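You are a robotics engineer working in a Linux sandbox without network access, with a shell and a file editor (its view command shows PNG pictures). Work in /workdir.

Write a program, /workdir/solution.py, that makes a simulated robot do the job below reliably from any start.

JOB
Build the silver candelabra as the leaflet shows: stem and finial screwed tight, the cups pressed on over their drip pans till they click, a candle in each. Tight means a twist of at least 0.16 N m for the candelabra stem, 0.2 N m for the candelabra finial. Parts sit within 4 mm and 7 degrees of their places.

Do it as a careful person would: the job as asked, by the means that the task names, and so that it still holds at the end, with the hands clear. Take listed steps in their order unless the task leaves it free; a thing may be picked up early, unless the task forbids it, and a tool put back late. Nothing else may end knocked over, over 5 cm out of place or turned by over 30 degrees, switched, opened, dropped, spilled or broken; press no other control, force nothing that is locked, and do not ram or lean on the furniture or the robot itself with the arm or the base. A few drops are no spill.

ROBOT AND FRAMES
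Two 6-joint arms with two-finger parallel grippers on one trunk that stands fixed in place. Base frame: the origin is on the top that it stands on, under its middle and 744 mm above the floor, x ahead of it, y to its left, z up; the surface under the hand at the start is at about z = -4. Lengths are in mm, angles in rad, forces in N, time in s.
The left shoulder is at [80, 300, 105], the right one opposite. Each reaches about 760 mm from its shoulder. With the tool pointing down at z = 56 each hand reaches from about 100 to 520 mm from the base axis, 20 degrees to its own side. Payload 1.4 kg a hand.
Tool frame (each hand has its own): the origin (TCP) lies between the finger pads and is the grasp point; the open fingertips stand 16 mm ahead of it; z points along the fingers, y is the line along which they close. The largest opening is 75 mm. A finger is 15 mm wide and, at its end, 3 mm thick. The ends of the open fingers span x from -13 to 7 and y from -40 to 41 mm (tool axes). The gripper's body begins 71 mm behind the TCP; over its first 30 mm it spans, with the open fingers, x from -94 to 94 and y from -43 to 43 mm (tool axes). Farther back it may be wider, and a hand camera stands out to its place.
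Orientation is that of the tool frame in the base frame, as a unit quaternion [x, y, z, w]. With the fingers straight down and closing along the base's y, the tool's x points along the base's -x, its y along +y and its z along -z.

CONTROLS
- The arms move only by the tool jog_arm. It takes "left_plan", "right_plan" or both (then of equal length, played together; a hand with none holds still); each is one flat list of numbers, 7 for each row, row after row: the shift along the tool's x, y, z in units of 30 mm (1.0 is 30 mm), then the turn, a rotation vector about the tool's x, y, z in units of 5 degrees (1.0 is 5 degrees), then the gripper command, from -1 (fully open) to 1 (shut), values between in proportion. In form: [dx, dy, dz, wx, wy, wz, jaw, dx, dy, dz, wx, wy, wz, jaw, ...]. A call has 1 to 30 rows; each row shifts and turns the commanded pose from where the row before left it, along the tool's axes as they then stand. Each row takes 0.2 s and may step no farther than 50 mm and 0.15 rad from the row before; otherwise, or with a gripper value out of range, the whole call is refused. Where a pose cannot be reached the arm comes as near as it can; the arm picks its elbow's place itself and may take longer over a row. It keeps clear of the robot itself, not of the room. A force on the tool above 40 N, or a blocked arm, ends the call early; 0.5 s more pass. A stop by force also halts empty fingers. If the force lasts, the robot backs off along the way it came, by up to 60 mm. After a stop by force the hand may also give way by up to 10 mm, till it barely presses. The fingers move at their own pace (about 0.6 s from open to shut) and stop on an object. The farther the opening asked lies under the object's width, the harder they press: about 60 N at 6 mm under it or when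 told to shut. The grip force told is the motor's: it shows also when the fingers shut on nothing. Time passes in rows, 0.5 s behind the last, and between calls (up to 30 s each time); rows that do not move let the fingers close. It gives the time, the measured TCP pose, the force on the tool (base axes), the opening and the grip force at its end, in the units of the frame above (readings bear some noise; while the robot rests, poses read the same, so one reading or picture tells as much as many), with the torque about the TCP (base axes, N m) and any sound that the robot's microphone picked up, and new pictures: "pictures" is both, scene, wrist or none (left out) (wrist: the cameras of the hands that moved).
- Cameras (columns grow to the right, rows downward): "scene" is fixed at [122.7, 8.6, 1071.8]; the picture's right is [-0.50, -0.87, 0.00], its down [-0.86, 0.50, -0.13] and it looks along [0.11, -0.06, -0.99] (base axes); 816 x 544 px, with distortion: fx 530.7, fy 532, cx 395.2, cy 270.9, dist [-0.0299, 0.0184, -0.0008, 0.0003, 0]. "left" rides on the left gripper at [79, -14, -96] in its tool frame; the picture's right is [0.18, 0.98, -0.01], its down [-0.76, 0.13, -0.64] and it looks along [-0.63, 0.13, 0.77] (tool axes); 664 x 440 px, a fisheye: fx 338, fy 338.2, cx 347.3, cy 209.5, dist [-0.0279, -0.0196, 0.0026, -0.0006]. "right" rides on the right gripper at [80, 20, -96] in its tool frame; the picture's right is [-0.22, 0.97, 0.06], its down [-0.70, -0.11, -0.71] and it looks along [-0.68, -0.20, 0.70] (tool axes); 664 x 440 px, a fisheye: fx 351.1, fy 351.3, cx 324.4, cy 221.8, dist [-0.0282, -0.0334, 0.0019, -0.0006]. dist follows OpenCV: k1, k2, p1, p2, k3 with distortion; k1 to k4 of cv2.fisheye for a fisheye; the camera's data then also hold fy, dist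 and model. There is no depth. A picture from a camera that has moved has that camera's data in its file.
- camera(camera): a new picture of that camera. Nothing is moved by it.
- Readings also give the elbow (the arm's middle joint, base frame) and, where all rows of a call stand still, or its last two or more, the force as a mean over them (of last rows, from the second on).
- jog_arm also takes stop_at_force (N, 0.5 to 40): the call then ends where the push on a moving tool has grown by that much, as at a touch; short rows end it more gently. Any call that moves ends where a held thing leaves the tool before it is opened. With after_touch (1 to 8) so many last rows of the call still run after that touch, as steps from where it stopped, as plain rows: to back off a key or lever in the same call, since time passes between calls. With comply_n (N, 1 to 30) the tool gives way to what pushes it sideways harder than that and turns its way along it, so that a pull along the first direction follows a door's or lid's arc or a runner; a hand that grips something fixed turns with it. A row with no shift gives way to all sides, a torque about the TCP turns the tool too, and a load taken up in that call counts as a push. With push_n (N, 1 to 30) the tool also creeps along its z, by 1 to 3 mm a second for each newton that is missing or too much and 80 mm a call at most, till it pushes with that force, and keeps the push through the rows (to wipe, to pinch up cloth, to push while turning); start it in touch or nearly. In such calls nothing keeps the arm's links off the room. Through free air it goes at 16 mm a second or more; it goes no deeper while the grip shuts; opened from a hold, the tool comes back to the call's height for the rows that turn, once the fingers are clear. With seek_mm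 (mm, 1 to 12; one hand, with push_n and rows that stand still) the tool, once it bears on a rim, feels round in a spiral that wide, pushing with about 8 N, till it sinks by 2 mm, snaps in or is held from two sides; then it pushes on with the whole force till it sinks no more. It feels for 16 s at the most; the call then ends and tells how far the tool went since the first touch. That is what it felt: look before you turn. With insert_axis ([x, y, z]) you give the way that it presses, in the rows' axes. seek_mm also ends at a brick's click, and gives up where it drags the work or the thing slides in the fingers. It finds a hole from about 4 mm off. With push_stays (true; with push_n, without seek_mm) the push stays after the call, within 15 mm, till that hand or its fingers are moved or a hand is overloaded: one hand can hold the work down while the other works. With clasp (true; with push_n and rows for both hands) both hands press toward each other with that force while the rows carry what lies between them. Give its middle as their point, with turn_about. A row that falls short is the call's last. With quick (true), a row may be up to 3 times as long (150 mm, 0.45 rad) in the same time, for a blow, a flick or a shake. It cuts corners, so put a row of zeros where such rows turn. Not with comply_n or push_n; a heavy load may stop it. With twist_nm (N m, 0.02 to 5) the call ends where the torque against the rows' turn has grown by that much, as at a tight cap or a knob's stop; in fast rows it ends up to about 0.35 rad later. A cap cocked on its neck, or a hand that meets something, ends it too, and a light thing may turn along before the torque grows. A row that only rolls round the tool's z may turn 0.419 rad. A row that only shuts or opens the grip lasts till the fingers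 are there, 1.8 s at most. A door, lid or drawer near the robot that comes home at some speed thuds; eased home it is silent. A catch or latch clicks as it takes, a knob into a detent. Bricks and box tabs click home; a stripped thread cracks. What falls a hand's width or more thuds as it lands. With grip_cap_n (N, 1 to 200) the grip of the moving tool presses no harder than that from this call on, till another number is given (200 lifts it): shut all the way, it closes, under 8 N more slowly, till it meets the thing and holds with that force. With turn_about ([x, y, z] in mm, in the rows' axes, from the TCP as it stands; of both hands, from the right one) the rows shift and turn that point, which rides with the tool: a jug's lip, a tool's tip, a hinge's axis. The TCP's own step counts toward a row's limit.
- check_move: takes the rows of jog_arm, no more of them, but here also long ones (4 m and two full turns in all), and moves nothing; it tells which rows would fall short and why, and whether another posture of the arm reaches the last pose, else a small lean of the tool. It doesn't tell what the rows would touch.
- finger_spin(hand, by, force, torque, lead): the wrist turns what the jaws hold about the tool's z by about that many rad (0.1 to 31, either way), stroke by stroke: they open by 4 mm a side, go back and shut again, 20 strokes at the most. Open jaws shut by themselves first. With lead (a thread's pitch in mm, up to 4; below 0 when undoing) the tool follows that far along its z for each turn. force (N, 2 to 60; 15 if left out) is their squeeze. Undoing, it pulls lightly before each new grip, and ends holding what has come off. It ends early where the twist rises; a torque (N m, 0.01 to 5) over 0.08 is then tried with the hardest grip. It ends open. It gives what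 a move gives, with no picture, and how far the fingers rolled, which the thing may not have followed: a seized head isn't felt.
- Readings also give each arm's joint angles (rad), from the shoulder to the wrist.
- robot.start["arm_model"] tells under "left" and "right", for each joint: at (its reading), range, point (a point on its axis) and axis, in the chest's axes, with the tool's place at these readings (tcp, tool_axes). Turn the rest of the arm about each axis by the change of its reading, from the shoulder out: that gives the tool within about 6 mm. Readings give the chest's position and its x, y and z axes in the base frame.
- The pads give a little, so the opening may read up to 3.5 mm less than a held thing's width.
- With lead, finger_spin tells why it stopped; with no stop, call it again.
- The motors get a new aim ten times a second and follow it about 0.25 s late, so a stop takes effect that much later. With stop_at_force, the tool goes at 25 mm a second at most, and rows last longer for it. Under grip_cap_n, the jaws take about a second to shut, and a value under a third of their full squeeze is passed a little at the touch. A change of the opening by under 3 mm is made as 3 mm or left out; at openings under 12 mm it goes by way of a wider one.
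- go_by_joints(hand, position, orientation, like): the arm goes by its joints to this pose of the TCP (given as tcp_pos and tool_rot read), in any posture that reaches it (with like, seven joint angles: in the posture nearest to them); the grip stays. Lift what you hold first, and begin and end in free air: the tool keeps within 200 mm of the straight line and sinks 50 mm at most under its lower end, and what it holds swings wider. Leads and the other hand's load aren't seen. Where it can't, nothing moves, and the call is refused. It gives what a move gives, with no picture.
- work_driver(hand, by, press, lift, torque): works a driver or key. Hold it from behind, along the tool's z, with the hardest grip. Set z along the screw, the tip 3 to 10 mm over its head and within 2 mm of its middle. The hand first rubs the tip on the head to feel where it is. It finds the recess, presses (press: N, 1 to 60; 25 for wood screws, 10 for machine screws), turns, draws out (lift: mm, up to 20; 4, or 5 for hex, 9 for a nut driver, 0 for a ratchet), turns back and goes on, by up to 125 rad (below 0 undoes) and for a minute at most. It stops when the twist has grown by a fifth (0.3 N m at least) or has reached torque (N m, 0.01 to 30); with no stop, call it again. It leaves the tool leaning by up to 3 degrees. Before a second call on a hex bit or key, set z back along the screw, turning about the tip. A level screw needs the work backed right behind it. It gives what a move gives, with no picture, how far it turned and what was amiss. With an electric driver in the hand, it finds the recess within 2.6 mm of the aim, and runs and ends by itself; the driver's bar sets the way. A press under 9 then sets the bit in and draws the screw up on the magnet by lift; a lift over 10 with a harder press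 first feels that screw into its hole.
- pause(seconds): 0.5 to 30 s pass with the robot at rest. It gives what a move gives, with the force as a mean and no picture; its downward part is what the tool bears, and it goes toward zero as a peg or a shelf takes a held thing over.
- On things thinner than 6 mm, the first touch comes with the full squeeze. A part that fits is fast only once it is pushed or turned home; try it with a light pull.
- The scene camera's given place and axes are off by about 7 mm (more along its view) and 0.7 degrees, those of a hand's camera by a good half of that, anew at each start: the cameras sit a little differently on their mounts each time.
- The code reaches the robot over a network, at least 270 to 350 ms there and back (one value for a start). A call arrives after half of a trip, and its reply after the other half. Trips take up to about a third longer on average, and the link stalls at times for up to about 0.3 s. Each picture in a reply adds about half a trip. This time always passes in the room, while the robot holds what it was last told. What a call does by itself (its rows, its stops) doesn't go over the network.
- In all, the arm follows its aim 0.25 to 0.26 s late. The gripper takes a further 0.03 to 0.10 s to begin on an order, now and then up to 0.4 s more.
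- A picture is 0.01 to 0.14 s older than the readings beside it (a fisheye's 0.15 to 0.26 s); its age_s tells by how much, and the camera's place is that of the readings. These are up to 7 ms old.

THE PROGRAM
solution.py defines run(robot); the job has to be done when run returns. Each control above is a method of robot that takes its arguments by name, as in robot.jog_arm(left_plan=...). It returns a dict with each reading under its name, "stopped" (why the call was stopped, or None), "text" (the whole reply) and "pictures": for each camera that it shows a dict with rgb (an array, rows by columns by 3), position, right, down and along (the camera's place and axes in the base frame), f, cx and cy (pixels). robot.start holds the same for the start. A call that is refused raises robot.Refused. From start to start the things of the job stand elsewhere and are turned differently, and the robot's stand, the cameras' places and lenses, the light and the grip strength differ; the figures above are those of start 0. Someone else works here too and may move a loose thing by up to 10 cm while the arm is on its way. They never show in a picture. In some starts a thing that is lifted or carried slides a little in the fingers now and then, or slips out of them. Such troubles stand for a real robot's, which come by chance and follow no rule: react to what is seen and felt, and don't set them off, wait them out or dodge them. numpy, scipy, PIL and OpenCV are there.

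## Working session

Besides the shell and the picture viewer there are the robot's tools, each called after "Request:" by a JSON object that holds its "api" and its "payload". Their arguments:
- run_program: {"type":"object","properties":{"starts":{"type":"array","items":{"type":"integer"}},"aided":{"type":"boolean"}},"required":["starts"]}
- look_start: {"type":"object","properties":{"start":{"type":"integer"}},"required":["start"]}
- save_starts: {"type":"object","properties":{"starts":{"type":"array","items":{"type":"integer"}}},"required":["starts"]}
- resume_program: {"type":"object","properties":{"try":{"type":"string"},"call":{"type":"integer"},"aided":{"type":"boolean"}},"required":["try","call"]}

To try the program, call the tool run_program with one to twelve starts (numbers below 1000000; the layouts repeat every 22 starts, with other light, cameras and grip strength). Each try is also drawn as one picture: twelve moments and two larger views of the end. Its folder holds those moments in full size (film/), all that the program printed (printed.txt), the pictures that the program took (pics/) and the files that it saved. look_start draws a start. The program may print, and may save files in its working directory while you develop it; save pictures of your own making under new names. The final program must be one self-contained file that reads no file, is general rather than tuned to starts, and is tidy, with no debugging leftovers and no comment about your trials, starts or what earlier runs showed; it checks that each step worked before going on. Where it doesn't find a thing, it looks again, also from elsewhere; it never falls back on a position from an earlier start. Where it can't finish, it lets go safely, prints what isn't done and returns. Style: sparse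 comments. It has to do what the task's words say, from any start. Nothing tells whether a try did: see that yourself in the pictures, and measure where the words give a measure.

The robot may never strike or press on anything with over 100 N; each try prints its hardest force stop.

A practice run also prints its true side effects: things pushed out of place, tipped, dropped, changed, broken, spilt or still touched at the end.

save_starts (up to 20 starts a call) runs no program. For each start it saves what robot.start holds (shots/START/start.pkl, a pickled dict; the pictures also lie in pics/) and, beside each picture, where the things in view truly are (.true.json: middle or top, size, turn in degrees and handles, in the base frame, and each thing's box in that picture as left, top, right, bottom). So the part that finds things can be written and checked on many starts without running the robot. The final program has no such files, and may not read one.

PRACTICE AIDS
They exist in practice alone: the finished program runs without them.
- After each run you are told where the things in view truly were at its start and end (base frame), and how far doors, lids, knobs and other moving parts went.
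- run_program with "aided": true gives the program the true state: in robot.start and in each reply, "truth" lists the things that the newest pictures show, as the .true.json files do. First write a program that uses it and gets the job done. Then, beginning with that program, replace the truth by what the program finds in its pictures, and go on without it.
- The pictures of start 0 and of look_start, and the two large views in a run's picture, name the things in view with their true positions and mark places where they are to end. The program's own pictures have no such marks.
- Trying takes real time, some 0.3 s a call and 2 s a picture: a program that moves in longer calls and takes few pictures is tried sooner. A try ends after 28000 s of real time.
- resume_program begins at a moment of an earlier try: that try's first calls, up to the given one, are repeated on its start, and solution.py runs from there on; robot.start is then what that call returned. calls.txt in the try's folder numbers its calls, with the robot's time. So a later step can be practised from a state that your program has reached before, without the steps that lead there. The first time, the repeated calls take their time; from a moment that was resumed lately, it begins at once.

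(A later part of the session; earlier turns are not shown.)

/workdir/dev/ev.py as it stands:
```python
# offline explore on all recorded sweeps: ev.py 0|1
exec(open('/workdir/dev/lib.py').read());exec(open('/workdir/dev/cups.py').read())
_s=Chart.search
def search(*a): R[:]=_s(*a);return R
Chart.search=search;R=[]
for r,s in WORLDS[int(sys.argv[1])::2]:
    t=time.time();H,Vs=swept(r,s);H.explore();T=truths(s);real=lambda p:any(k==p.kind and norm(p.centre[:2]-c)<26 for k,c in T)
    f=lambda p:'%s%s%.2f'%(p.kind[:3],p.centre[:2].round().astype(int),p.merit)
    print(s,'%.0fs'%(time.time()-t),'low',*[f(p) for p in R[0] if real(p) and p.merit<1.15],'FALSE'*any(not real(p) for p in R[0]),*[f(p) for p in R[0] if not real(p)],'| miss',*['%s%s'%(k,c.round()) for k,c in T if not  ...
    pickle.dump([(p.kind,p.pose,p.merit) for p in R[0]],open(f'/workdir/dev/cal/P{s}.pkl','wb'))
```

```bash
ps aux | grep -E "python|ev.py" | grep -v grep | cut -c1-200; cat /tmp/o1 /tmp/o2 | cut -c1-200 | head -60; cd /workdir; cat src/00_head.py src/10_arm.py
```

```text
0 34s low  | miss | near pan[389 630]1.01
2 35s low  | miss stem[ 172. -155.] | near pan[337 553]1.18
4 37s low FALSE pan[ 291 -252]1.37 | miss cup[ 150. -136.] | near pan[352 582]1.23 pan[355 583]1.11
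6 39s low  | miss | near
8 38s low  | miss candle[ 167. -449.] | near
10 39s low can[ 440 -450]1.07  | miss | near
12 38s low  | miss cup[ 658. -490.] | near pan[321 343]1.04
14 38s low  | miss | near pan[281 682]0.98 pan[290 744]0.95
16 39s low  | miss | near
18 42s low  | miss | near pan[305 419]1.24
20 42s low  | miss arm[ 548. -276.] | near
22 42s low  | miss | near can[ 368 -371]0.97 pan[388 630]1.16
26 40s low FALSE pan[ 290 -252]1.43 | miss | near pan[353 582]1.15 pan[352 581]1.02
30 40s low  | miss | near
36 40s low  | miss | near pan[292 747]1.09 pan[291 743]1.01
1 35s low  | miss arm[ 675. -751.] finial[ 493. -240.] cup[ 724. -594.] | near
3 34s low  | miss | near pan[452 581]1.25 pan[452 581]0.99
5 38s low  | miss | near pan[246 453]0.97
7 38s low cup[ 498 -171]1.08  | miss | near
9 41s low fin[ 433 -326]1.13 cup[ 336 -390]1.08 cup[ 410 -430]1.01  | miss arm[166.  45.] cup[   5. -507.] | near
11 40s low  | miss | near pan[450 534]1.26 pan[452 535]1.16 pan[436 439]1.13 pan[452 535]1.09
13 38s low cup[ 148 -395]1.03  | miss | near pan[323 411]1.15
15 39s low arm[460 180]1.12  | miss arm[443. 205.] | near cup[ 346 -571]1.14
17 40s low can[ 540 -532]1.11  | miss | near fin[ 103 -527]0.98
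19 41s low  | miss | near
21 43s low cup[ 481 -662]1.05  | miss | near pan[327 384]0.99
25 43s low cup[ 145 -317]1.06  | miss pan[ 264. -240.] | near pan[453 581]1.12
28 42s low cup[ 290 -386]1.11  | miss | near
33 41s low  | miss | near pan[436 439]1.01 pan[451 534]1.00 fin[ 360 -419]1.12 fin[ 357 -414]0.96
37 43s low  | miss arm[443. 205.] | near fin[ 378 -575]1.04 fin[ 377 -575]1.04
"""Builds the candelabra: stem, hub, finial, arms, drip pans, cups, candles."""
import contextlib
import copy
import functools
import itertools

import cv2
import numpy as np
from scipy import ndimage
from scipy.optimize import lsq_linear
from scipy.spatial import ConvexHull
from scipy.spatial.transform import Rotation

DEG = np.pi / 180
UP = np.array([0.0, 0.0, 1.0])
SIDE = {"left": -1.0, "right": 1.0}


class Failed(Exception):
    """A step did not work out."""


class Lost(Failed):
    """A part is not where it was thought to be."""

    def __init__(self, part, where):
        super().__init__(f"the {part.kind} is gone")
        self.part, self.where = part, where


class Stuck(Exception):
    """The job cannot be finished."""


# ---------------------------------------------------------------- geometry

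def first(option):
    return option[0]


def unit(v):
    v = np.asarray(v, float)
    return v / (np.linalg.norm(v, axis=-1, keepdims=True) + 1e-12)


def norm(v):
    return np.linalg.norm(v, axis=-1)


def rotation(v):
    return Rotation.from_rotvec(v).as_matrix()


def rotvec(R):
    return Rotation.from_matrix(R).as_rotvec()


def about(axis, angle):
    """Rotation matrices about the x, y or z axis (0, 1, 2)."""
    angle = np.asarray(angle, float)
    i, j = (axis + 1) % 3, (axis + 2) % 3
    R = np.zeros(angle.shape + (3, 3))
    R[..., axis, axis] = 1
    R[..., i, i] = R[..., j, j] = np.cos(angle)
    R[..., j, i] = np.sin(angle)
    R[..., i, j] = -R[..., j, i]
    return R


def frame(R=np.eye(3), p=(0, 0, 0)):
    R, p = np.asarray(R, float), np.asarray(p, float)
    T = np.zeros(np.broadcast_shapes(R.shape[:-2], p.shape[:-1]) + (4, 4))
    T[..., :3, :3], T[..., :3, 3], T[..., 3, 3] = R, p, 1
    return T


def inv(T):
    R = np.swapaxes(T[..., :3, :3], -1, -2)
    return frame(R, -(R @ T[..., :3, 3:])[..., 0])


def apply(T, P):
    P = np.asarray(P, float)
    if P.ndim == 1:
        return T[..., :3, :3] @ P + T[..., :3, 3]
    return P @ np.swapaxes(T[..., :3, :3], -1, -2) + T[..., None, :3, 3]


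def shifted(T, v):
    return frame(p=v) @ T


def turned(T, R, centre):
    return frame(R, centre - R @ centre) @ T


def between(a, b):
    """The smallest rotation that takes direction a to direction b."""
    c = np.cross(a, b)
    return rotation(unit(c) * np.arctan2(norm(c), np.dot(a, b)))


def tilt(T):
    return np.arccos(np.clip(T[..., 2, 2], -1, 1))


def heading(v):
    return np.arctan2(v[..., 1], v[..., 0])


def wrap(a, period=2 * np.pi):
    return (a + period / 2) % period - period / 2


# ---------------------------------------------------------------- kinematics

LOW = np.array([-2.583, -1.536, 0.035, -1.536, 0.035, -2.059])
HIGH = np.array([3.019, 2.059, 3.054, 1.536, 3.107, 2.059])
FLIP = np.diag([-1.0, 1.0, -1.0])
TCP = np.array([44.0, 0.0, 166.3])


class Chain:
    def __init__(self, name):
        self.name, self.side = name, SIDE[name]
        self.base, self.root = np.array([60, -300 * self.side, 105]), np.eye(4)

    def links(self, q):
        """Frames of the upper arm, forearm, wrist and tool."""
        q, s, quarter = np.moveaxis(q, -1, 0), self.side, np.pi / 2
        upper = self.root @ frame(about(2, s * q[0]), self.base) @ frame(about(1, q[1]), (20, 0, 0))
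        fore = upper @ frame(about(1, q[2] - quarter), (0, 0, 264))
        wrist = fore @ frame(about(1, q[3] - quarter), (245, 0, 60))
        R = about(0, s * (quarter - q[4])) @ about(2, -s * q[5]) @ FLIP
        return upper, fore, wrist, wrist @ frame(R, R @ TCP - 74 * UP)

    def forward(self, q):
        return self.links(q)[-1]

    def inverse(self, T):
        """Joint angles for tool poses, NaN where they are too far away."""
        T = inv(self.root) @ T
        R = T[..., :3, :3]
        wrist = T[..., :3, 3] - R @ TCP - self.base
        turn = heading(wrist)
        M = about(2, -turn) @ R @ FLIP
        pitch = np.arctan2(M[..., 0, 2], M[..., 2, 2])
        r, z = norm(wrist[..., :2]) - 20 + 74 * np.sin(pitch), wrist[..., 2] + 74 * np.cos(pitch)
        a, b = 264, np.hypot(245, 60)
        cos = (r * r + z * z - a * a - b * b) / (2 * a * b)
        bend = np.arccos(np.where(np.abs(cos) <= 1, cos, np.nan))
        shoulder = np.arctan2(r, z) - np.arctan2(b * np.sin(bend), a + b * cos)
        elbow = bend - np.arctan2(245, 60)
        return np.stack([self.side * turn, shoulder, elbow + np.pi / 2, pitch - shoulder - elbow + np.pi / 2,
                         np.pi / 2 + self.side * np.arcsin(np.clip(M[..., 1, 2], -1, 1)),
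                         -self.side * np.arctan2(M[..., 1, 0], M[..., 1, 1])], -1)

    def jacobian(self, q, point=(0, 0, 0)):
        """Shift of a point of the tool, and the tool's turn, for each joint."""
        T, moved = self.forward(q), self.forward(q + 1e-5 * np.eye(6))
        return np.c_[apply(moved, point) - apply(T, point), rotvec(moved[:, :3, :3] @ T[:3, :3].T)] / 1e-5


def play(q):
    """How far the joints are from their limits."""
    return np.nan_to_num(np.minimum(q - LOW, HIGH - q).min(-1), nan=-1)


def outreach(q):
    """How far the wrist is ahead of the first joint's axis."""
    fore = q[..., 1] + q[..., 2]
    return 20 + 264 * np.sin(q[..., 1]) + 245 * np.sin(fore) - 60 * np.cos(fore) + 74 * np.sin(fore + q[..., 3])


def difference(a, b, point=(0, 0, 0)):
    """The shift of a point and the turn that lead from pose a to pose b."""
    return np.r_[apply(b, point) - apply(a, point), rotvec(b[:3, :3] @ a[:3, :3].T)]


def straight(a, b, steps):
    """Poses from a to b, without a."""
    t = np.linspace(0, 1, steps + 1)[1:, None]
    return frame(rotation(t * rotvec(b[:3, :3] @ a[:3, :3].T)) @ a[:3, :3], a[:3, 3] + t * (b - a)[:3, 3])
```

```bash
cd /workdir; cat src/25_parts.py src/26_grasps.py src/40_robot.py
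```

```text
def hub_outline():
    quarter = np.vstack([[[28, -7.4], [28, 7.4]], arc(14.2, 31.4, 58.6, 4)])
    turns = [about(2, k * np.pi / 2)[:2, :2].T for k in range(4)]
    holes = [square(3.9, SOCKET_RADIUS)[::-1] @ t for t in turns]
    return [np.vstack([quarter @ t for t in turns]), arc(7, 345, 0, 24), *holes]


def pegs(xs, y, top):
    return [lathe([(0, 8), (3.5, 8), (3.5, top), (0, top)], x, y, 4) for x in xs]


SOCKET_RADIUS, ARM_SPAN = 20.5, 75.0
SHAPES = {
    "foot": Shape(lathe([(0, 0), (69.5, 0), (69, 6.9), (64, 10), (57.5, 15.1), (34.5, 20.2), (21, 29), (17, 34),
                         (3.5, 34), (3.5, 46.5), (2.5, 47.5), (0, 47.5)], step=2)),
    "stem": Shape(lathe([(3.8, 12), (3.8, 0), (16, 0), (16, 14), (10.3, 22), (14.2, 34), (14.2, 56), (9, 70.8),
                         (12.4, 79), (12.4, 85), (6.6, 85), (6.6, 103.7), (3.5, 103.7), (3.5, 117.5), (2.5, 118.5),
                         (0, 118.5)])),
    "hub": Shape(prism(hub_outline(), 0, 22)),
    "finial": Shape(lathe([(3.8, 12), (3.8, 0), (11.1, 0), (11.1, 13.7), (7.3, 20), (13.2, 33), (13.2, 45.7),
                           (4.2, 56.2), (5.3, 62.4), (0, 68.5)])),
    "arm": Shape(prism([square(3.5)], -19.8, 1), prism([square(5.7)], 0, 6.1),
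                 tube([(0, 4), (3, 16.6), (11, 22.8), (22, 20.8), (30.6, 9.2), (42.2, -5), (55.8, -9.1),
                       (68.4, -4.1), (ARM_SPAN, 5.6), (ARM_SPAN, 15)], 3.6),
                 lathe([(0, 12.7), (3.6, 12.7), (10.9, 20.4), (10.9, 23.5), (3.6, 23.5), (3.6, 38.7), (3, 39.7),
                        (0, 39.7)], ARM_SPAN)),
    "pan": Shape(lathe([(4.2, 2.3), (4.2, 0), (10, 0), (26, 5.3), (26, 11.4), (24.7, 11.4), (24.7, 5.7), (10, 2.3),
                        (4.2, 2.3), (4.2, 2.2)])),
    "cup": Shape(lathe([(0, 0), (9.4, 0), (9.3, 3.6), (8.1, 6.6), (8.4, 11), (13.5, 17.2), (13.5, 35.1), (14.1, 38),
                        (11.4, 38), (10.5, 36), (10.5, 20), (0, 20)])),
    "candle": Shape(lathe([(0, 0), (10, 0), (10, 82), (2.5, 94), (0.8, 94), (0.8, 102), (0, 102)])),
    "pan tray": Shape(slab(324, -114, 114, 0, 8), slab(274, -93, -59, 8, 26), *pegs((-120, -40, 40, 120), 0, 16)),
    "arm tray": Shape(slab(324, -114, 114, 0, 8), slab(260, 30, 39, 8, 18), slab(260, 79, 99, 8, 28),
                      *pegs((-112, 112), -70, 16)),
    "plate": Shape(slab(84, -114, 114, 0, 22)),
    "mast": Shape(lathe([(0, 0), (57, 0), (57, 20), (30, 40), (30, 500), (0, 500)], step=8)),
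}
WEIGHT = {"foot": 20, "stem": 3.6, "hub": 1.3, "finial": 1.6, "arm": 0.8, "pan": 0.4, "cup": 0.7, "candle": 0.25}
BALANCE = {"stem": (0, 0, 45), "finial": (0, 0, 31), "arm": (42, 0, 10)}


class Part:
    seat, fast, merit, examined, moves, presses = None, False, 0.0, False, 0, 0

    def __init__(self, kind, pose, shape=None):
        self.kind, self.shape, self.weight = kind, shape or SHAPES[kind], WEIGHT.get(kind)
        self.pose, self.balance = pose, np.array(BALANCE.get(kind, self.shape.centre), float)
        self.placed = kind == "foot"

    @property
    def pose(self):
        return self.body[1]

    @pose.setter
    def pose(self, pose):
        self.body, self.centre, skin = (self.shape, pose), apply(pose, self.shape.centre), apply(pose, self.shape.sparse)
        self.top, self.breadth = skin[:, 2].max() + 3, norm((skin - self.centre)[:, :2]).max() + 3


# ---------------------------------------------------------------- ways to take hold

def across(lean, sink=None):
    """The tool gripping a rod that runs up the z axis, leaning so many degrees from straight above.

    The fingertips pass the rod's middle by sink mm."""
    R = about(1, lean * DEG) @ FLIP
    if sink is None:
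        return frame(R) @ frame(p=(1, 0, -7))
    corner = R @ np.array([[7.5, 0, 16], [-6, 0, 16]]).T
    side = np.sign(lean)
    return frame(R, (-side * (sink + (side * corner[0]).min()), 0, -(R @ [0, 0, 16 - sink])[2]))


class Grasps:
    """Tool poses in the part's frame, by kind of hold and by the part's symmetry.

    Makeshift holds serve only to get a part out of a tight spot."""

    def __init__(self, holds, makeshift, turns, force=200, spare=9):
        poses, self.width, self.cost = (np.array(a) for a in zip(*holds, *makeshift))
        self.poses = frame(about(2, np.arange(turns) * 2 * np.pi / turns)) @ poses[:, None]
        self.proper, self.force = np.arange(len(poses)) < len(holds), force
        self.opening = np.minimum(self.width + 2 * np.where(self.proper, spare, 5), 75)


def round_holds(height, width, leans, sink=None):
    return [(shifted(across(s * lean, sink if lean > 48 else None), height * UP), width, (lean / 60) ** 2)
            for lean in leans for s in (-1, 1)]


def pinches(*spots, sinks=(3.5, 7)):
    """Holds by the fingertips from all round. A spot is a middle, the turn of the closing line, a width and a cost."""
    return [(frame(R @ about(1, spin * DEG), middle) @ frame(p=(0, 0, sink - 16)), width, cost + 3 / sink)
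            for middle, R, width, cost in spots for spin in range(0, 360, 9) for sink in sinks]


def waists(*spots):
    return pinches(*[(height * UP, np.eye(3), width, cost) for height, width, cost in spots])


def arm_holds():
    holds = []
    for x, z, slope, cost in ((30, 9.9, -52, 0), (37, 1.3, -51, 0.1), (49, -7, -17, 0.4), (62, -6.6, 22, 0.8), (71, -0.3, 56, 1.2)):
        station = frame(about(1, (90 - slope) * DEG), (x, 0, z))
        for roll, lean, sink in itertools.product((0, 45, 78, 90, 102, 135), (60, 75, 90, 105, 120), (3.5, 5.5)):
            for half, s in itertools.product((0, 180), (-1, 1)):
                pose = station @ frame(about(2, (roll + half) * DEG)) @ across(s * lean, sink)
                holds.append((pose, 7.2, cost + 0.4 * (5.5 - sink) + 0.3 * abs(lean - 90) / 30))
    return holds


def arm_pinches():
    stations = ((0, -11, 0), (14, 22.3, 100), (34, 5, 141), (49, -7, 107), (62, -6.6, 68), (ARM_SPAN, 9, 0), (ARM_SPAN, 33, 0))
    return pinches(*[((x, 0, z), about(1, slope * DEG) @ about(2, s * roll * DEG), 7.2, 1) for x, z, slope in stations
                     for roll in (10, 40, 65, 90, 115, 140, 170) for s in (-1, 1)], sinks=(3,))


def pan_holds():
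    return [(pose, width, cost + fee) for height, fee in ((8.5, 0), (12.5, 1.5))
            for pose, width, cost in round_holds(height, 52, (5, 12, 19, 26, 33, 40))]


def end_to_end(length):
    return [(frame(about(0, s * np.pi / 2), length / 2 * UP) @ frame(p=-7 * UP), length, 2) for s in (-1, 1)]


LEANS = (20, 30, 40, 53, 57, 61, 66, 72, 80, 90)
GRASPS = {
    "stem": Grasps(round_holds(45, 28.4, LEANS, 11), waists((40, 28.4, 0.2), (50, 28.4, 0.2), (59, 28.4, 2), (72, 24, 3), (20, 29, 3)), 24),
    "hub": Grasps(round_holds(13, 55.6, (5, 15, 25, 35, 45)),
                  waists((14, 55.6, 0)) + pinches(((21, 0, 13), np.eye(3), 14.8, 1)), 4),
    "finial": Grasps(round_holds(40, 26, LEANS, 10), waists((39, 26, 0), (7, 22, 1.5)), 24),
    "arm": Grasps(arm_holds(), arm_pinches(), 1, spare=6),
    "pan": Grasps(pan_holds(), waists((8.5, 52, 0)), 24, force=25, spare=7),
    "cup": Grasps(round_holds(29, 27, LEANS, 10), waists((26, 27, 0)) + end_to_end(38), 24),
    "candle": Grasps(round_holds(62, 20, LEANS, 7), waists((30, 20, 0.3), (55, 20, 0), (76, 20, 0.3)), 24, force=15),
}


# ---------------------------------------------------------------- moving a soft arm

STIFFNESS = np.array([80, 80, 80, 10, 10, 10]) * 1000.0
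FRICTION = np.array([0.33, 1.0, 0.9, 0.75, 0.7, 0.55]) * DEG
SLACK = np.array([0.16, 0.05, 0.05, 0.09, 0.15, 0.23]) * DEG
FLEX = np.array([0, 0.06, 0, 0.5, 0.3, 0]) * DEG / 1000
SCATTER = np.array([0.08, 0.25, 0.25, 0.2, 0.2, 0.15]) * DEG
SUBSETS = np.array(list(itertools.product((0, 1), repeat=6)))
HAND_WEIGHT, HAND_CENTRE = 10.8, (-31, 0, -112)


class Arm(Chain):
    """Paths are given in true joint angles; the aim is set ahead of them by friction and load."""

    def __init__(self, name, robot):
        super().__init__(name)
        self.robot, self.other, self.cast = robot, None, np.zeros(3, np.float32)
        self.part, self.hold, self.width, self.next_postures, self.sounds = None, None, 0.0, [], ""
        self.read(robot.start)
        self.aim, self.drive, self.bias, self.aim_known = self.reading.copy(), np.zeros(6), np.zeros((2, 6)), True
        self.offset, self.flex, self.jaw, self.grip_cap = np.zeros(6), FLEX, 75.0, 200
        self.correction = np.zeros(3)
        self.mount = inv(self.forward(self.reading)) @ View(robot.start["pictures"][name]).pose

    def read(self, reply):
        self.reply = reply
        self.reading = np.delete(reply[self.name + "_joint angles"], 2)
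        self.opening = reply[self.name + "_opening"]
        self.force = np.array(reply.get(self.name + "_mean force", reply[self.name + "_ft_force"]))
        self.torque = np.array(reply[self.name + "_ft_torque"])
        self.sounds += str(reply.get("heard") or "")

    def correct(self, error):
        """Takes the hand to be that much off where the joints put it, while it stays about here."""
        self.root, self.correction = shifted(self.root, error), self.correction + error

    def check_hold(self):
        if self.part is not None and self.opening < max(0.4 * self.width, self.width - 17):
            part, self.part = self.part, None
            raise Lost(part, self.pose()[:3, 3])

    def load(self, q):
        if self.part is None:
            return np.zeros(6)
        return -self.part.weight * self.jacobian(q, apply(self.hold, self.part.balance))[:, 2]

    def bend(self, q):
        return self.flex * (self.load(q) - HAND_WEIGHT * self.jacobian(q, HAND_CENTRE)[:, 2])

    def joints(self):
        wound = np.clip((self.aim - self.reading) / (0.5 * DEG), -1, 1)
        return self.reading + self.offset + self.bend(self.reading) - SLACK * wound

    def pose(self):
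        return self.forward(self.joints())

    def aim_for(self, q, drive, force=(0, 0, 0), point=(0, 0, 0)):
        lead = self.jacobian(q, point)[:, :3] @ force * (1 / STIFFNESS + FLEX) - self.load(q) / STIFFNESS
        lead += drive * FRICTION + ((1 - drive) * self.bias[0] + (1 + drive) * self.bias[1]) / 2
        return q - self.offset - self.bend(q) + lead + SLACK * np.clip(lead / (0.5 * DEG), -1, 1)

    def send(self, aims, rest=2, **options):
        """Plays the aims, one row each unless the step is too long for that."""
        path = [self.aim]
        for aim in np.clip(np.reshape(aims, (-1, 6)), LOW - 0.01, HIGH + 0.01):
            if not np.abs(self.inverse(self.forward(aim)) - aim).max() < 1e-3:
                raise Failed("the pose is out of reach")
            step = inv(self.forward(path[-1])) @ self.forward(aim)
            count = int(max(norm(step[:3, 3]) / 46, norm(rotvec(step[:3, :3])) / 0.138)) + 1
            path += list(np.linspace(path[-1], aim, count + 1)[1:])
        path = np.array(path + path[-1:] * rest)
        T = self.forward(path)
        steps = inv(T[:-1]) @ T[1:]
        rows = columns(steps[:, :3, 3] / 30, rotvec(steps[:, :3, :3]) / (5 * DEG), [1 - self.jaw / 37.5]).round(9)
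        for start in range(0, len(rows), 30):
            last = min(start + 30, len(rows))
            plan = {self.name + "_plan": rows[start:last].ravel().tolist()}
            self.read(self.robot.jog_arm(**plan, **(options if last == len(rows) else {})))
            self.aim = path[last]
            trouble = self.reply["stopped"] or next((v for k, v in self.reply.items() if "out of reach" in k), None)
            if trouble:
                self.aim, self.drive, self.aim_known = self.reading.copy(), np.zeros(6), False
            self.check_hold()
            if trouble:
                raise Failed(f"the {self.name} arm stopped: {trouble}")

    def follow(self, path, push=0.0, point=(0, 0, 0), rest=2, way=-UP, **options):
        if play(np.asarray(path) - self.offset).min() < -0.1:
            raise Failed("the path is out of reach")
        aims = []
        for before, q, force in zip([self.joints(), *path], path, np.broadcast_to(push, len(path))):
            self.drive = np.clip(self.drive + (q - before) / (0.1 * DEG), -1, 1)
            aims.append(self.aim_for(q, self.drive, force * way, point))
        self.send(aims, rest, **options)

    def towards(self, poses, point=(0, 0, 0)):
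        """Joint path through the poses; where a joint is at its end, the tool leans about its point instead."""
        path, scale = [self.joints()], np.array([1, 1, 1, 25, 25, 25])
        low, high = np.maximum(LOW + self.offset + 0.02, [-9, -9, 0.3, -9, -9, -9]), HIGH + self.offset - 0.02
        for goal, q in zip(poses, self.inverse(np.array(poses))):
            if not np.all((low < q) & (q < high)):
                q = path[-1]
                for _ in range(4):
                    error = difference(self.forward(q), goal, point) * scale
                    rates = np.vstack([(self.jacobian(q, point) * scale).T, 5 * np.eye(6)])
                    q = q + lsq_linear(rates, np.r_[error, 0 * q], (low - q, high - q)).x
            path.append(q)
        return path[1:]

    def line(self, goal, pace=12.0, start=None, point=(0, 0, 0)):
        """Joint path along a straight line, in rows of about that many mm."""
        start = self.pose() if start is None else start
        shift, turn = norm(difference(start, goal).reshape(2, 3))
        return self.towards(straight(start, goal, int(max(shift, 200 * turn) / pace) + 1), point)

    def rows_through(self, corners):
        """A joint path through the corners, cut into rows that slow down at both ends."""
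        if not np.isfinite(corners).all():
            raise Failed("the path is out of reach")
        Q = np.vstack([corners[:1]] + [np.linspace(a, b, 30)[1:] for a, b in zip(corners, corners[1:])])
        T = self.forward(Q)
        steps = inv(T[:-1]) @ T[1:]
        length = np.max([norm(steps[:, :3, 3]) / 40, norm(rotvec(steps[:, :3, :3])) / 0.125,
                         np.abs(np.diff(Q, axis=0)).max(1) / 0.16], axis=0)
        s = np.r_[0, np.cumsum(length + 1e-9)]
        pace = np.r_[0.5, np.ones(int(s[-1])), 0.6, 0.25]
        at = np.cumsum(pace) / pace.sum() * s[-1]
        return list(np.stack([np.interp(at, s, q) for q in Q.T], 1))

    def learn(self, wanted, stuck=False):
        """After a move through free air, adapts the lead of each joint in the direction it went."""
        change = 0.6 * (wanted - self.joints()) + 0.3 * DEG * self.drive * stuck
        self.bias = np.clip(self.bias + change * [self.drive < -0.9, self.drive > 0.9], -1.5 * DEG, 1.5 * DEG)

    def trim(self, goal, point=(0, 0, 0), tolerance=(1, 1, 2, 2, 2, 2.5), tries=5):
        """Brings a point of the tool within so many mm and degrees, moving as few joints as will do."""
        scale = np.array(tolerance) * [1, 1, 1, DEG, DEG, DEG]
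        goal = self.forward(self.towards([goal], point)[0])
        for _ in range(tries):
            q, error = self.joints(), difference(self.pose(), goal, point) / scale
            parts = self.jacobian(q, point) / scale * SUBSETS[..., None]
            steps = np.linalg.solve(parts @ parts.swapaxes(1, 2) + 30 * np.eye(6), (parts @ error)[..., None])
            misses = norm((steps * parts).sum(1) - error) ** 2 + ((SCATTER[:, None] * parts) ** 2).sum((1, 2))
            step = steps[misses.argmin(), :, 0]
            if norm(error) < 1 or not step.any():
                return
            self.drive, before = np.where(step == 0, 0.4 * self.drive, np.sign(step)), self.reading
            self.send([self.aim_for(q + step, self.drive)], rest=2)
            self.learn(q + step, np.abs(self.reading - before) < 0.03 * DEG)

    def relax(self):
        self.drive = np.zeros(6)
        self.send([self.aim_for(self.joints(), self.drive)], 1)

    def grip(self, opening, force=None, rest=1):
        self.jaw = float(np.clip(opening, 0, 75))
        options = {} if force in (None, self.grip_cap) else {"grip_cap_n": force}
        self.grip_cap = force or self.grip_cap
        self.send([], rest, **options)

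    def settle(self):
        """Rows are relative and their sum drifts; this tells the arm its aim outright."""
        T = inv(self.root) @ self.forward(self.aim)
        try:
            self.read(self.robot.go_by_joints(
                hand=self.name, position=T[:3, 3].tolist(), like=np.insert(self.aim, 2, 0).tolist(),
                orientation=Rotation.from_matrix(T[:3, :3]).as_quat().tolist()))
            self.aim_known = True
        except self.robot.Refused:
            self.send([], 2)
```

```bash
cd /workdir; cat src/50_room.py
```

```text
# ---------------------------------------------------------------- keeping clear

def finger_points():
    points = []
    for z in (16, 11, 5, -2, -9, -16, -24, -33, -43, -54):
        edge = np.interp(-z, [-16, -5, 2, 15, 30, 40, 47], [-6, -13, -18, -32, -50, -70, -94])
        for x in np.linspace(edge, 7.5, int((7.5 - edge) / (9.5 - 0.2 * z)) + 2):
            points += [(x, 0, z), (x, min(8.6 - 0.35 * z, 26), z)]
    return np.array(points)


def beads(a, b, count, radius):
    return columns(np.linspace(a, b, count), [radius])


FINGER_POINTS = finger_points()
STAND = np.vstack([beads((60, y - 80, 30), (60, y + 80, 30), 5, 45) for y in (-300, 300)] + [(-20, 0, 60, 70)])
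PARKED = np.array([-0.7, -0.35, 1.8, 0.95, np.pi / 2, 0])


def arm_balls(arm, q):
    """Centres and radii of balls that cover the arm, the hand and its camera."""
    camera = (88, 17 * arm.side, -106)
    by_link = ([beads((0, -16, z), (0, 16, z), 2, 31) for z in np.linspace(0, 264, 8)],
               [beads((50, 0, 55), (245, 0, 60), 6, 36)],
               [beads((50, 0, -74), (78, 0, -74), 2, 35), beads((40, 0, -25), (40, 0, -25), 1, 30)],
               [beads((-44, 0, -95), (-44, 0, -175), 4, 32), beads(camera, camera, 1, 20),
                beads((0, 0, -110), camera, 5, 9)] + [beads((-84, y, -74), (-3, y, -74), 5, 12) for y in (-33, 0, 33)])
    by_link = [np.vstack(balls) for balls in by_link]
    return (np.concatenate([apply(T, balls[:, :3]) for T, balls in zip(arm.links(q), by_link)], -2),
            np.concatenate([balls[:, 3] for balls in by_link]))


def elbow_room(arm, Q, opening, now=False):
    """How far the arm is from where the robot stops it for its own sake, in units of 8 mm."""
    def body(arm, Q, opening):
        corners = FINGER_CORNERS[[1, 5, 7]] + np.broadcast_to(opening, len(Q))[:, None, None] * [0, 0.5, 0]
        corners = np.hstack([corners, corners[:, :2].mean(1, keepdims=True)])
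        balls, radii = arm_balls(arm, Q)
        return np.hstack([balls, apply(arm.forward(Q), np.hstack([corners, corners * [1, -1, 1]]))]), np.r_[radii, [6] * 8]

    other, least = arm.other, np.inf
    postures = np.array([other.joints(), *other.next_postures] if now else [PARKED])
    (mine, radii), theirs = body(arm, Q, opening), body(other, postures, other.opening if now else 14)[0].reshape(-1, 3)
    wide = np.tile(radii + np.where(np.arange(len(radii)) < 22, 26, 10), len(postures))
    for centres, radius, start in ((theirs, wide, 8), (mine[:, :14], radii[:14] + 7, 22), (STAND[:, :3], STAND[:, 3], 16)):
        A, B = mine[:, start:], np.swapaxes(centres, -1, -2)
        squares = (A * A).sum(-1, keepdims=True) - 2 * A @ B + (B * B).sum(-2, keepdims=True)
        least = np.minimum(least, ((np.sqrt(np.abs(squares)) - radius).min(-1) - radii[start:]).min(-1))
    return least / 8


def robot_in(view):
    """The robot's own bodies as they stood for that view."""
    arm, other = view.arm, view.arm.other
    balls, radii = arm_balls(arm, view.joints[0])
    return [*hand_bodies(view.pose @ inv(arm.mount), view.openings[0]), (Balls(balls[:14], radii[:14]), np.eye(4)),
            *hand_bodies(other.forward(view.joints[1]), view.openings[1]),
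            (Balls(*arm_balls(other, view.joints[1])), np.eye(4))]


class Room:
    """The table, the parts on it, and all else as a map of heights."""
    CELL, CORNER, SIZE = 8.0, np.array([-120.0, -920.0]), (124, 214)

    def __init__(self, arms):
        self.arms, self.parts, self.fixtures, self.rng = arms, [], [Part("mast", np.eye(4))], np.random.default_rng(1)
        ahead = table_grid(self.CELL, 0)[..., 0]
        self.set_map(0.0, np.where(ahead > 540, 300, 112) * (ahead > 60))

    def set_map(self, table, heights):
        self.table, self.heights = table, heights
        solid = (np.arange(48) + 0.5) * self.CELL < heights[..., None]
        solid[0, 0, 0] = True
        self.gap = np.float32(ndimage.distance_transform_edt(~solid) - 0.5 * ndimage.distance_transform_edt(solid)) * self.CELL

    @contextlib.contextmanager
    def imagining(self, parts):
        real, self.parts = self.parts, parts
        try:
            yield
        finally:
            self.parts = real

    def cells(self, P):
        at = ((P - [*self.CORNER, self.table]) / self.CELL).astype(int)
        return tuple(np.moveaxis(np.clip(at, 0, np.array(self.gap.shape) - 1), -1, 0))

    def distance(self, P, reach, parts):
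        """Distance from points to the nearest thing; beyond their reach it may be too large."""
        d = np.minimum(self.gap[self.cells(P)], P[..., 2] - self.table)
        bottom = P[..., 2] - reach
        at = np.nonzero(bottom < max((p.top for p in parts), default=0))
        order = np.argsort(bottom[at])
        at = tuple(a[order] for a in at)
        X, bottom, reach, least = P[at], bottom[at], np.broadcast_to(reach, d.shape)[at], d[at]
        for part in parts:
            offset = X[:np.searchsorted(bottom, part.top)] - part.centre
            near = np.nonzero(offset[:, 0] ** 2 + offset[:, 1] ** 2 < (part.breadth + reach[:len(offset)]) ** 2)[0]
            if len(near):
                least[near] = np.minimum(least[near], part.shape.distance((X[near] - part.pose[:3, 3]) @ part.pose[:3, :3]))
        d[at] = least
        return d

    def clearance(self, arm, Q, opening, parts=None, now=False):
        """Room around the arm in each posture, in units of what is needed; under 0 it touches.

        Unless it is for now, the hand is empty and the other arm parked."""
        parts = [p for p in self.parts if p is not arm.part] if parts is None else parts
        tool = arm.forward(Q)
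        finger = FINGER_POINTS + np.broadcast_to(opening, len(Q))[:, None, None] * [0, 0.5, 0]
        balls, radii = arm_balls(arm, Q)
        points = [balls[:, 8:], apply(tool, finger), apply(tool, finger * [1, -1, 1])]
        need = [np.where(radii[8:] > 30, 10, 6), *[1 + 0.06 * norm(FINGER_POINTS - 16 * UP)] * 2]
        if now and arm.part is not None:
            points.append(apply(tool @ arm.hold, arm.part.shape.sparse[::3]))
            need.append(np.full(points[-1].shape[1], 6))
        P, need = np.concatenate(points, 1), np.concatenate(need)
        size = np.r_[radii[8:], np.zeros(len(need) - len(radii[8:]))]
        d = self.distance(P, size + 5 * need, parts + self.fixtures)
        return np.minimum(((d - size) / need).min(1), elbow_room(arm, Q, opening, now))

    def route(self, arm, goal, tried=0):
        """Corners of a joint path to the goal."""
        start, rng = arm.joints(), np.random.default_rng(tried)
        if play(goal) < 0:
            raise Failed("the goal is out of reach")
        opening = max(arm.opening, arm.jaw)
        ends = self.clearance(arm, np.array([start, goal]), opening, now=True)

        def shortfall(corners):
            Q = np.vstack([np.linspace(a, b, int(np.abs((a - b) * [2, 2, 2, 1, 1, 1]).max() / 0.08) + 2)
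                           for a, b in zip(corners, corners[1:])])
            wanted = np.minimum(ends[0] + 8 * norm(Q - start), ends[1] + 8 * norm(Q - goal)) - 0.5
            folded = outreach(Q).min() < min(25, *outreach(Q[[0, -1]])) - 8
            return np.max(np.minimum(wanted, 3) - self.clearance(arm, Q, opening, now=True)) + 9 * folded

        best = (shortfall([start, goal]) if not tried else np.inf, [start, goal])
        for attempt in range(150):
            if best[0] <= attempt / 100:
                break
            shares = np.array([[0.5]] if attempt % 2 else [[0.15], [0.85]])
            vias = start + shares * (goal - start)
            vias += min(1, 0.2 + attempt / 40) * (rng.normal(0, 0.35, vias.shape) + [0, -0.5, -0.15, 0, 0, 0])
            vias = np.clip(vias, np.maximum(LOW + 0.1, [-9, -0.6, 0.5, -9, -9, -9]), HIGH - 0.1)
            corners = [start, *vias, goal]
            if np.abs(arm.inverse(arm.forward(vias)) - vias).max() < 1e-3:
                best = min(best, (shortfall(corners), corners), key=first)
        if best[0] > 2.7:
            raise Failed("there is no clear way")
        return np.array(best[1])

    def viewpoints(self, arm, focus, rate, near=165, far=340, now=True):
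        """Clear postures whose camera has the focus in view, best first, and their costs."""
        count = 5000
        Q = self.rng.uniform([-0.8, 0.2, 1.5, -0.3, 0.6, -1.8], [0.8, 0.2, 1.5, 2.2, 2.54, 1.8], (count, 6))
        Q[:, 0] += arm.side * heading(focus - arm.base)
        R = (arm.forward(Q) @ arm.mount)[:, :3, :3]
        ray = unit(self.rng.uniform([-0.45, -0.42, 1], [0.45, -0.15, 1], (count, 3)))
        eyes = focus - (R @ ray[..., None])[..., 0] * self.rng.uniform(near, far, (count, 1))
        Q = arm.inverse(frame(R, eyes) @ inv(arm.mount))
        Q, eyes = Q[strain(Q) < 5], eyes[strain(Q) < 5]
        cost = rate(eyes) + strain(Q) + 0.1 * norm(Q - arm.joints())
        best = np.argsort(cost)[:300]
        Q, eyes, cost = Q[best], eyes[best], cost[best]
        room = self.clearance(arm, Q, arm.opening, now=now) if len(Q) else cost
        cost = cost + 0.3 * np.maximum(5 - room, 0)
        best = np.argsort(np.where(room > 2.9, cost, np.inf))[:(room > 2.9).sum()]
        return Q[best], eyes[best], cost[best]


# ---------------------------------------------------------------- choosing holds

BACK, HOPELESS = frame(p=(0, 0, -45)), 40
HAND_CORNERS = np.array([(7.5, 0, 16), (-6, 0, 16), (-94, 26, -47), (7.5, 36, -66), (-76, 0, -180), (105, 15, -95)])


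def strain(q, margin=0.0):
    """The cost of postures near the joints' ends or stretched out."""
    stretched = np.maximum(0.62 - q[..., 2], 0) / 0.2 + np.maximum(np.abs(q[..., 4] - np.pi / 2) - 0.9, 0) / 0.3
    cramped = np.maximum(0.25 + margin - play(q), 0) / (0.25 - margin)
    folded = np.maximum(60 - outreach(q), 0) / 25
    return np.where((play(q) > 0.04) & (folded < 1.5), cramped ** 2 + stretched ** 2 + folded ** 2, np.inf)


def crowding(clearance):
    return np.maximum(2.5 - clearance, 0) ** 2 / 3 + 8 * np.maximum(0.3 - clearance, 0)


def lowest(tool, opening):
    """The height of the hand's lowest corner."""
    x, y, z, height = np.moveaxis(tool[..., 2, :], -1, 0)
    return height + (np.stack([x, -abs(y), z], -1) @ HAND_CORNERS.T).min(-1) - abs(y) * opening / 2


def hold_costs(room, arm, part, pose, lift, wanted=slice(None), holds=None, roughly=False, margin=0.0):
    """What it costs this arm to have the part at that pose in each grasp, and to come and go."""
    grasps = GRASPS[part.kind]
    opening, itself = np.array([0 if arm.part is None else arm.opening + 12]), []
    if holds is None:
        holds, opening, itself = grasps.poses[wanted], grasps.opening[wanted], [Part(part.kind, pose)]
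    tool = pose @ holds
    height = lowest(tool, opening[:, None]) - room.table
    at = (tool[..., 2, 2] < 0.2) & (height > -3)
    Q, cost = np.zeros((3, *at.shape, 6)), np.full(at.shape, np.inf)
    Q[:, at] = arm.inverse(np.stack([tool[at], tool[at] @ BACK, shifted(tool[at], lift)]))
    cost[at] = strain(Q[:, at], margin).max(0) + (tool[at][:, 2, 1] / 0.4) ** 2 * (0.6 < tilt(pose) < 2.5)
    if roughly:
        return cost + crowding(height)
    others = [p for p in room.parts if p is not part and norm(p.centre - pose[:3, 3]) < 450]
    for q, parts in ((Q[0], others + itself), (Q[1], others), (Q[2], others)):
        places = np.argwhere(cost < HOPELESS)
        for start in range(0, len(places), 100):
            at = tuple(places[start:start + 100].T)
            cost[at] += crowding(room.clearance(arm, q[at], opening[at[0]], parts) - 7 * margin)
    return np.where(cost < HOPELESS, cost, np.inf)


def lift_for(part):
    """How far a part goes straight up before it is free."""
    return 35 if tilt(part.pose) < 0.5 and (part.kind in ("arm", "candle") or part.centre[2] > 70) else 14
```

```bash
cd /workdir; cat src/70_hands.py
```

```text
# ---------------------------------------------------------------- looking round

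LOOKOUTS = ((-0.1, 1.75, 1.44, 2.1, -1.88), (0.12, 1.27, 1.35, 1.05, 1.95),
            (-0.3, 1.66, 1.43, 1.44, 0.15), (0.1, 1.35, 1.43, 1.25, -0.7))
SWEEP = {"left": np.linspace(1.2, -0.8, 12), "right": np.linspace(1.2, -1.5, 16)}


class Eyes:
    def __init__(self, robot):
        self.arms = [Arm(name, robot) for name in SIDE]
        self.arms[0].other, self.arms[1].other = self.arms[::-1]
        self.room, self.ground, self.doubt = Room(self.arms), None, None

    def look(self, arm):
        arm.send([], 1, pictures="wrist")
        view = View(arm.reply["pictures"][arm.name])
        view.arm, view.pose = arm, arm.pose() @ arm.mount
        view.joints, view.openings = [arm.joints(), arm.other.joints()], [arm.opening, arm.other.opening]
        view.clutter = robot_in(view)
        return view

    def move(self, arm, q):
        arm.correct(-arm.correction)
        for tried in range(3):
            if not arm.aim_known:
                arm.settle()
            try:
                path = arm.rows_through(self.room.route(arm, q, tried))
                arm.bias *= np.exp(-2 * norm(q - arm.joints()))
                arm.follow(path, rest=0)
                arm.settle()
                return arm.learn(q)
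            except Lost:
                raise
            except Failed:
                if tried == 2:
                    raise

    def reach(self, arm, tool):
        arm.correct(-arm.correction)
        self.move(arm, arm.inverse(tool))

    def park(self, arm):
        arm.next_postures = arm.other.next_postures = []
        if np.abs(arm.joints() - PARKED).max() > 0.1:
            self.move(arm, PARKED)
        if arm.part is None and arm.jaw != 14:
            arm.grip(14, 200)

    def sweep(self):
        views = []
        for arm in self.arms:
            self.park(arm)
        for arm in self.arms:
            for k, turn in enumerate(SWEEP[arm.name]):
                q = np.r_[turn, LOOKOUTS[k % 4]]
                if self.room.clearance(arm, q[None], arm.opening, now=True)[0] > 1.5:
                    with contextlib.suppress(Failed):
                        self.move(arm, q)
                        views.append(self.look(arm))
            self.park(arm)
        return views

    def peek(self, point, count=2, near=200, steep=0.9):
        """Views of a point from near by, from above and from different sides."""
        views = []

        def rate(eyes):
            way = unit(eyes - point)
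            alike = sum(np.maximum(0.6 - norm(way - unit(v.eye - point)), 0) for v in views)
            line = point + (eyes - point)[:, None] * np.linspace(0.12, 0.7, 12)[:, None]
            blocked = (self.room.distance(line, 20, self.room.parts + self.room.fixtures) < 10).any(1)
            return norm(eyes - point) / 150 + 4 * np.maximum(np.abs(steep - way[:, 2]) - 0.1, 0) + 4 * alike + 2 * blocked

        for _ in range(count):
            options = []
            for arm in self.arms:
                if norm(point - arm.base) < 950:
                    Q, _, cost = self.room.viewpoints(arm, point, rate, near, near + 260, now=False)
                    options += [(c, arm, q) for c, q in zip(cost[:1], Q)]
            if options:
                _, arm, q = min(options, key=first)
                with contextlib.suppress(Failed):
                    self.park(arm.other)
                    self.move(arm, q)
                    views.append(self.ground.register(self.look(arm)))
        return views

    def built(self):
        return [p for p in self.room.parts if p.placed]

    def resting_on(self, host):
        direct = [p for p in self.built() if p.seat and p.seat.host is host]
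        return direct + [p for part in direct for p in self.resting_on(part)]

    def missing(self):
        return {kind: count - sum(p.kind == kind for p in self.room.parts) for kind, count in NEEDED.items()}

    def explore(self):
        room, views = self.room, self.sweep()
        self.ground = ground = Ground(self.arms, views, calibrate(self.arms, views))
        spots = table_grid(STEP, 0)[..., :2]
        from_arms, from_trays = (np.min([norm(spots - p[:2]) for p in points], 0) for points in (
            [a.base for a in self.arms], [np.array([300, -150]), *(p.centre for p in ground.trays)]))
        self.doubt = np.float32(0.4 * grown(ground.covered([], 190), -10) + 0.3 * footprint(ground.mats, -20) + ~grown(ground.top, 20)
                                + np.maximum(from_arms - 620, 0) / 600 + np.maximum(from_trays - 380, 0) / 400)
        room.fixtures, chart = ground.fixtures, Chart(ground, views)
        room.parts, unsure = chart.search(NEEDED, room.fixtures, self.doubt)
        room.set_map(ground.table, ground.heights(room.parts + unsure))
        self.seek(chart, [p.centre for p in unsure if self.missing()[p.kind]], self.doubt, 14)
        room.set_map(ground.table, ground.heights(room.parts))

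    def seek(self, chart, hints, doubt, patience):
        """Has a closer look at the likeliest spots till nothing is missing."""
        room, spots = self.room, table_grid(STEP, 0)[..., :2]
        seen, chart.bodies = np.zeros(doubt.shape, bool), [p.body for p in room.parts if p.top > room.table + 60]
        for _ in range(patience):
            if not any(self.missing().values()):
                break
            hints = [h for h in hints if not seen[map_cell(h)] and all(norm(h - p.centre) > 20 for p in room.parts)]
            promise = chart.glints(room.parts + room.fixtures, doubt) + 0.35 * np.exp(-blur(chart.sums[1, ..., 3], 8) / 0.3)
            spot = hints.pop(0)[:2] if hints else spots.reshape(-1, 2)[np.argmax(promise - 2 * seen)]
            for view in self.peek(np.r_[spot, room.table + 15]):
                chart.add(view)
            away = norm(spots - spot)
            seen |= away < 60
            room.parts += chart.search(self.missing(), room.parts + room.fixtures, np.minimum(doubt, 0.1) + (away > 130), 14)[0]

    def examine(self, part):
        """Has a closer look at a loose part."""
        chart, part.examined = Chart(self.ground, []), True
        chart.views = self.peek(part.centre, 3)
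        if chart.views and chart.merit(part, [p for p in self.room.parts + self.room.fixtures if p is not part]) < 0.95:
            raise Lost(part, part.centre)

    def find_again(self, where):
        """Looks for what is missing: round that point, then all over the table."""
        room, chart = self.room, Chart(self.ground, [], [p.body for p in self.room.parts if p.placed])
        for view in self.peek(np.r_[where[:2], room.table + 15], 3, 270):
            chart.add(view)
        doubt = self.doubt + np.maximum(norm(table_grid(STEP, 0)[..., :2] - where[:2]) - 130, 0) / 500
        for patience in (2, 12):
            found, unsure = chart.search(self.missing(), room.parts + room.fixtures, doubt, 40)
            room.parts += found
            self.seek(chart, [p.centre for p in unsure if self.missing()[p.kind]], doubt, patience)
            if patience == 12 or not any(self.missing().values()):
                return
            doubt = self.doubt
            for view in self.sweep():
                chart.add(self.ground.register(view))


# ---------------------------------------------------------------- handling parts

SLIPS = np.array([(0, 15, 0), (0, 32, 0), (0, 52, 0), (18, 0, 0), (0, 0, 18), (13, 0, 13), (13, 0, -13)])


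class Hands(Eyes):
    def neighbours(self, *parts):
        return [p.body for p in self.room.parts + self.room.fixtures if p not in parts and gaps(parts[0], p).min() < 120]

    def deepest(self, tool, opening):
        """A thin part is safe in the fingers only if they go on till they touch what it lies on."""
        finger = FINGER_POINTS + [0, opening / 2, 0]
        tools = tool @ frame(p=np.arange(0, 4, 0.5)[:, None] * UP)
        gap = self.room.distance(apply(tools, np.vstack([finger, finger * [1, -1, 1]])), 10, self.room.parts + self.room.fixtures)
        return tool @ frame(p=(1.5 + 0.5 * np.cumprod(gap.min(1) > 0.2).sum()) * UP)

    def take_hold(self, arm, part, grasp):
        grasps = GRASPS[part.kind]
        self.park(arm.other)
        arm.jaw = grasps.opening[grasp[0]]
        self.reach(arm, part.pose @ grasps.poses[grasp] @ BACK)
        view = self.look(arm)
        pose, score = fit([view], *part.body, freedom([3.5, 3.5, 1.2], [1.5, 1.5, 4]), self.neighbours(part))
        if score < 0.8 * PLAIN[part.kind]:
            raise Lost(part, part.centre)
        arm.correct(part.centre - apply(pose, part.shape.centre))
        part.pose = shifted(pose, arm.correction)
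        tool = part.pose @ grasps.poses[grasp]
        if part.kind == "arm":
            tool = self.deepest(tool, arm.jaw)
        arm.follow(arm.line(tool @ frame(p=-22 * UP), 8) + arm.line(tool, 6, tool @ frame(p=-22 * UP)), rest=1)
        arm.trim(tool, (0, 0, 10), (2, 2, 1.5, 3, 3, 3), 2)
        arm.grip(0, grasps.force, rest=3)
        if not 0.85 * grasps.width[grasp[0]] - 2 < arm.opening < grasps.width[grasp[0]] + 5:
            self.let_go(arm, grasps.opening[grasp[0]])
            raise Lost(part, part.centre)
        arm.part, arm.hold, arm.width = part, inv(arm.pose()) @ part.pose, arm.opening
        arm.hold[1, 3] -= apply(arm.hold, grasps.poses[grasp][:3, 3])[1]

    def pick(self, arm, part, grasp):
        self.take_hold(arm, part, grasp)
        tool, lift = arm.pose(), lift_for(part)
        lifted = shifted(tool, lift * UP)
        arm.follow(arm.line(lifted, 7) + (arm.line(tool @ BACK, 12, lifted) if lift < 20 else []))
        if arm.pose()[2, 3] < lifted[2, 3] - 22 and not self.work_loose(arm):
            self.let_go(arm)
            raise Failed(f"the {part.kind} sticks")
        self.find_hold(arm, [self.look(arm)], 2)

    def rock(self, arm, pose, tip, step, angle, push):
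        """Pushes the held part down from that pose by a step, while it circles about its tip."""
        t, point = np.linspace(0, 1, 13 if angle else 5)[1:, None], apply(arm.hold, tip)
        circle = np.c_[np.cos(3 * np.pi * t), np.sin(3 * np.pi * t), 0 * t] * np.minimum(1, 7.5 * t * (1 - t))
        poses = pose @ frame(rotation(circle * angle * DEG), tip - step * t * UP) @ frame(p=-tip)
        arm.follow(arm.towards(poses @ inv(arm.hold), point), np.interp(t[:, 0], [0, 0.5], np.resize(push, 2)), point, 1)

    def hold_down(self, arm, tray, near):
        """Presses the fingertips on the tray close to that point."""
        room, count, tip = self.room, 1500, 16 * UP
        spots = apply(tray.pose, room.rng.uniform([-145, -100, 8], [145, 100, 8], (count, 3)))
        Q = room.rng.uniform([0, 0.2, 1.5, 0.9, 1.1, -1.8], [0, 0.2, 1.5, 2, 2.05, 1.8], (count, 6))
        Q[:, 0] = arm.side * heading(near - arm.base)
        tools = frame(arm.forward(Q)[:, :3, :3], spots + 20 * UP) @ frame(p=-tip)
        Q = arm.inverse(tools)
        cost = norm(spots - near) / 60 + strain(Q) + 8 * (1 + tools[:, 2, 2])
        best = [k for k in np.argsort(cost)[:400] if cost[k] < 99 and room.clearance(arm, Q[k, None], arm.opening, now=True)[0] > 3]
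        if not best:
            raise Failed("no hand can hold the tray")
        self.move(arm, Q[best[0]])
        path = arm.line(shifted(tools[best[0]], -24 * UP), 4)
        arm.follow(path + path[-1:] * 8, np.r_[np.zeros(len(path)), np.linspace(3, 26, 8)], tip)

    def work_loose(self, arm):
        """Rocks and pulls a part that sticks, while the other hand holds its tray down. Tells if it came."""
        part, helper, free = arm.part, arm.other, False
        with contextlib.suppress(Failed):
            self.rock(arm, part.pose, 0 * UP, 0, 0, 0)
            for tray in [t for t in self.ground.trays if gaps(part, t).min() < 5]:
                self.hold_down(helper, tray, part.centre)
            for pull in range(3, 28, 3):
                if not free:
                    self.rock(arm, part.pose, 0 * UP, -1, 4, (3 - pull, -pull))
                    free = (arm.pose() @ arm.hold - part.pose)[2, 3] > 15 + pull / 2
                    self.report(arm, None, f"pull {pull}")
        arm.settle()
        arm.follow(arm.line(shifted(arm.pose(), 15 * free * UP), 5))
        helper.settle()
        helper.follow(helper.line(shifted(helper.pose(), 30 * UP), 6))
        self.park(helper)
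        return free

    def find_hold(self, arm, views, doubt=1.0):
        """Sees how the part sits between the fingers; if it may have slid, tries more widely."""
        part, tool = arm.part, arm.pose()

        def attempt(hold, doubt, handicap):
            free = doubt * freedom([1.2, 0.6, 1.2], np.array([1.2, 2, 1.2]), tool[:3, :3])
            if len(views) > 1:
                free = np.c_[free, np.r_[2.5 * unit(tool[:3, 3] - views[0].eye), 0, 0, 0]]
            pose, score = fit(views, part.shape, tool @ hold, free, [p.body for p in self.built()], apply(inv(hold), 8 * UP))
            return score / (handicap + (norm(difference(tool @ arm.hold, pose)[3:]) / 1.3) ** 2), inv(tool) @ pose

        score, hold = attempt(arm.hold, min(doubt, 0.7) if part.kind == "pan" else doubt, 1)
        turns = SLIPS if part.kind == "arm" else SLIPS[:3]
        for size in (DEG, DEG / 2) if score < 0.32 else ():
            score, hold = max((score, hold), *(attempt(turned(hold, rotation(size * turn), 8 * UP), 3, 1.1)
                                               for turn in [0 * UP, *turns, *-turns]), key=first)
        if score > 0.6 * PLAIN[part.kind]:
            arm.hold = hold
        part.pose = tool @ arm.hold

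    def let_go(self, arm, opening=None):
        opening = opening or arm.opening + (10 if arm.opening < 12 else 16)
        arm.part = None
        arm.relax()
        arm.grip(opening)
        arm.follow(arm.line(arm.pose() @ BACK, 9))

    def turn_for(self, arm, pose, lift=30 * UP, extra=lambda tools: 0, roughly=False):
        """Picks, of the part's equal turns, the one in which the arm best brings it to that pose."""
        count = GRASPS[arm.part.kind].poses.shape[1]
        holds = frame(about(2, np.arange(count) * 2 * np.pi / count)) @ inv(arm.hold)
        cost = hold_costs(self.room, arm, arm.part, pose, lift, holds=holds[None], roughly=roughly)[0] + extra(pose @ holds)
        arm.hold = inv(holds[cost.argmin()])
        return cost.min()

    def put_down(self, arm, pose):
        part, rests = arm.part, resting(arm.part.kind)[0][:, 2, :3]
        topples = (norm(rests - pose[2, :3]) if part.kind == "arm" else abs(np.arccos(rests[:, 2]) - tilt(pose))).min() > 0.4
        part.moves += 1
        self.reach(arm, shifted(pose, 30 * UP) @ inv(arm.hold))
        self.find_hold(arm, [self.look(arm)])
        tool = pose @ inv(arm.hold)
        arm.follow(arm.line(shifted(tool, 7 * UP), 6))
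        arm.trim(shifted(tool, 7 * UP), tolerance=(6, 6, 3, 2, 2, 2), tries=2)
        path = arm.line(shifted(arm.pose(), (tool[2, 3] - 2 - arm.pose()[2, 3]) * UP), 2.5)
        arm.follow(path, np.linspace(0, 1 + part.weight, len(path)))
        part.pose = shifted(pose, (arm.pose() - tool)[:3, 3] * [1, 1, 0])
        self.let_go(arm)
        if topples:
            with contextlib.suppress(Failed):
                arm.follow(arm.line(arm.pose() @ BACK, 9))
        else:
            pose, score = fit([self.look(arm)], *part.body, freedom([5, 5, 1], [2, 2, 8]), self.neighbours(part))
            part.pose = shifted(pose, (self.room.table - apply(pose, part.shape.sparse)[:, 2].min()) * UP)
        if topples or score < PLAIN[part.kind]:
            self.room.parts.remove(part)
            known = len(self.room.parts)
            self.find_again(part.centre)
            for found in self.room.parts[known:]:
                found.moves = part.moves
```

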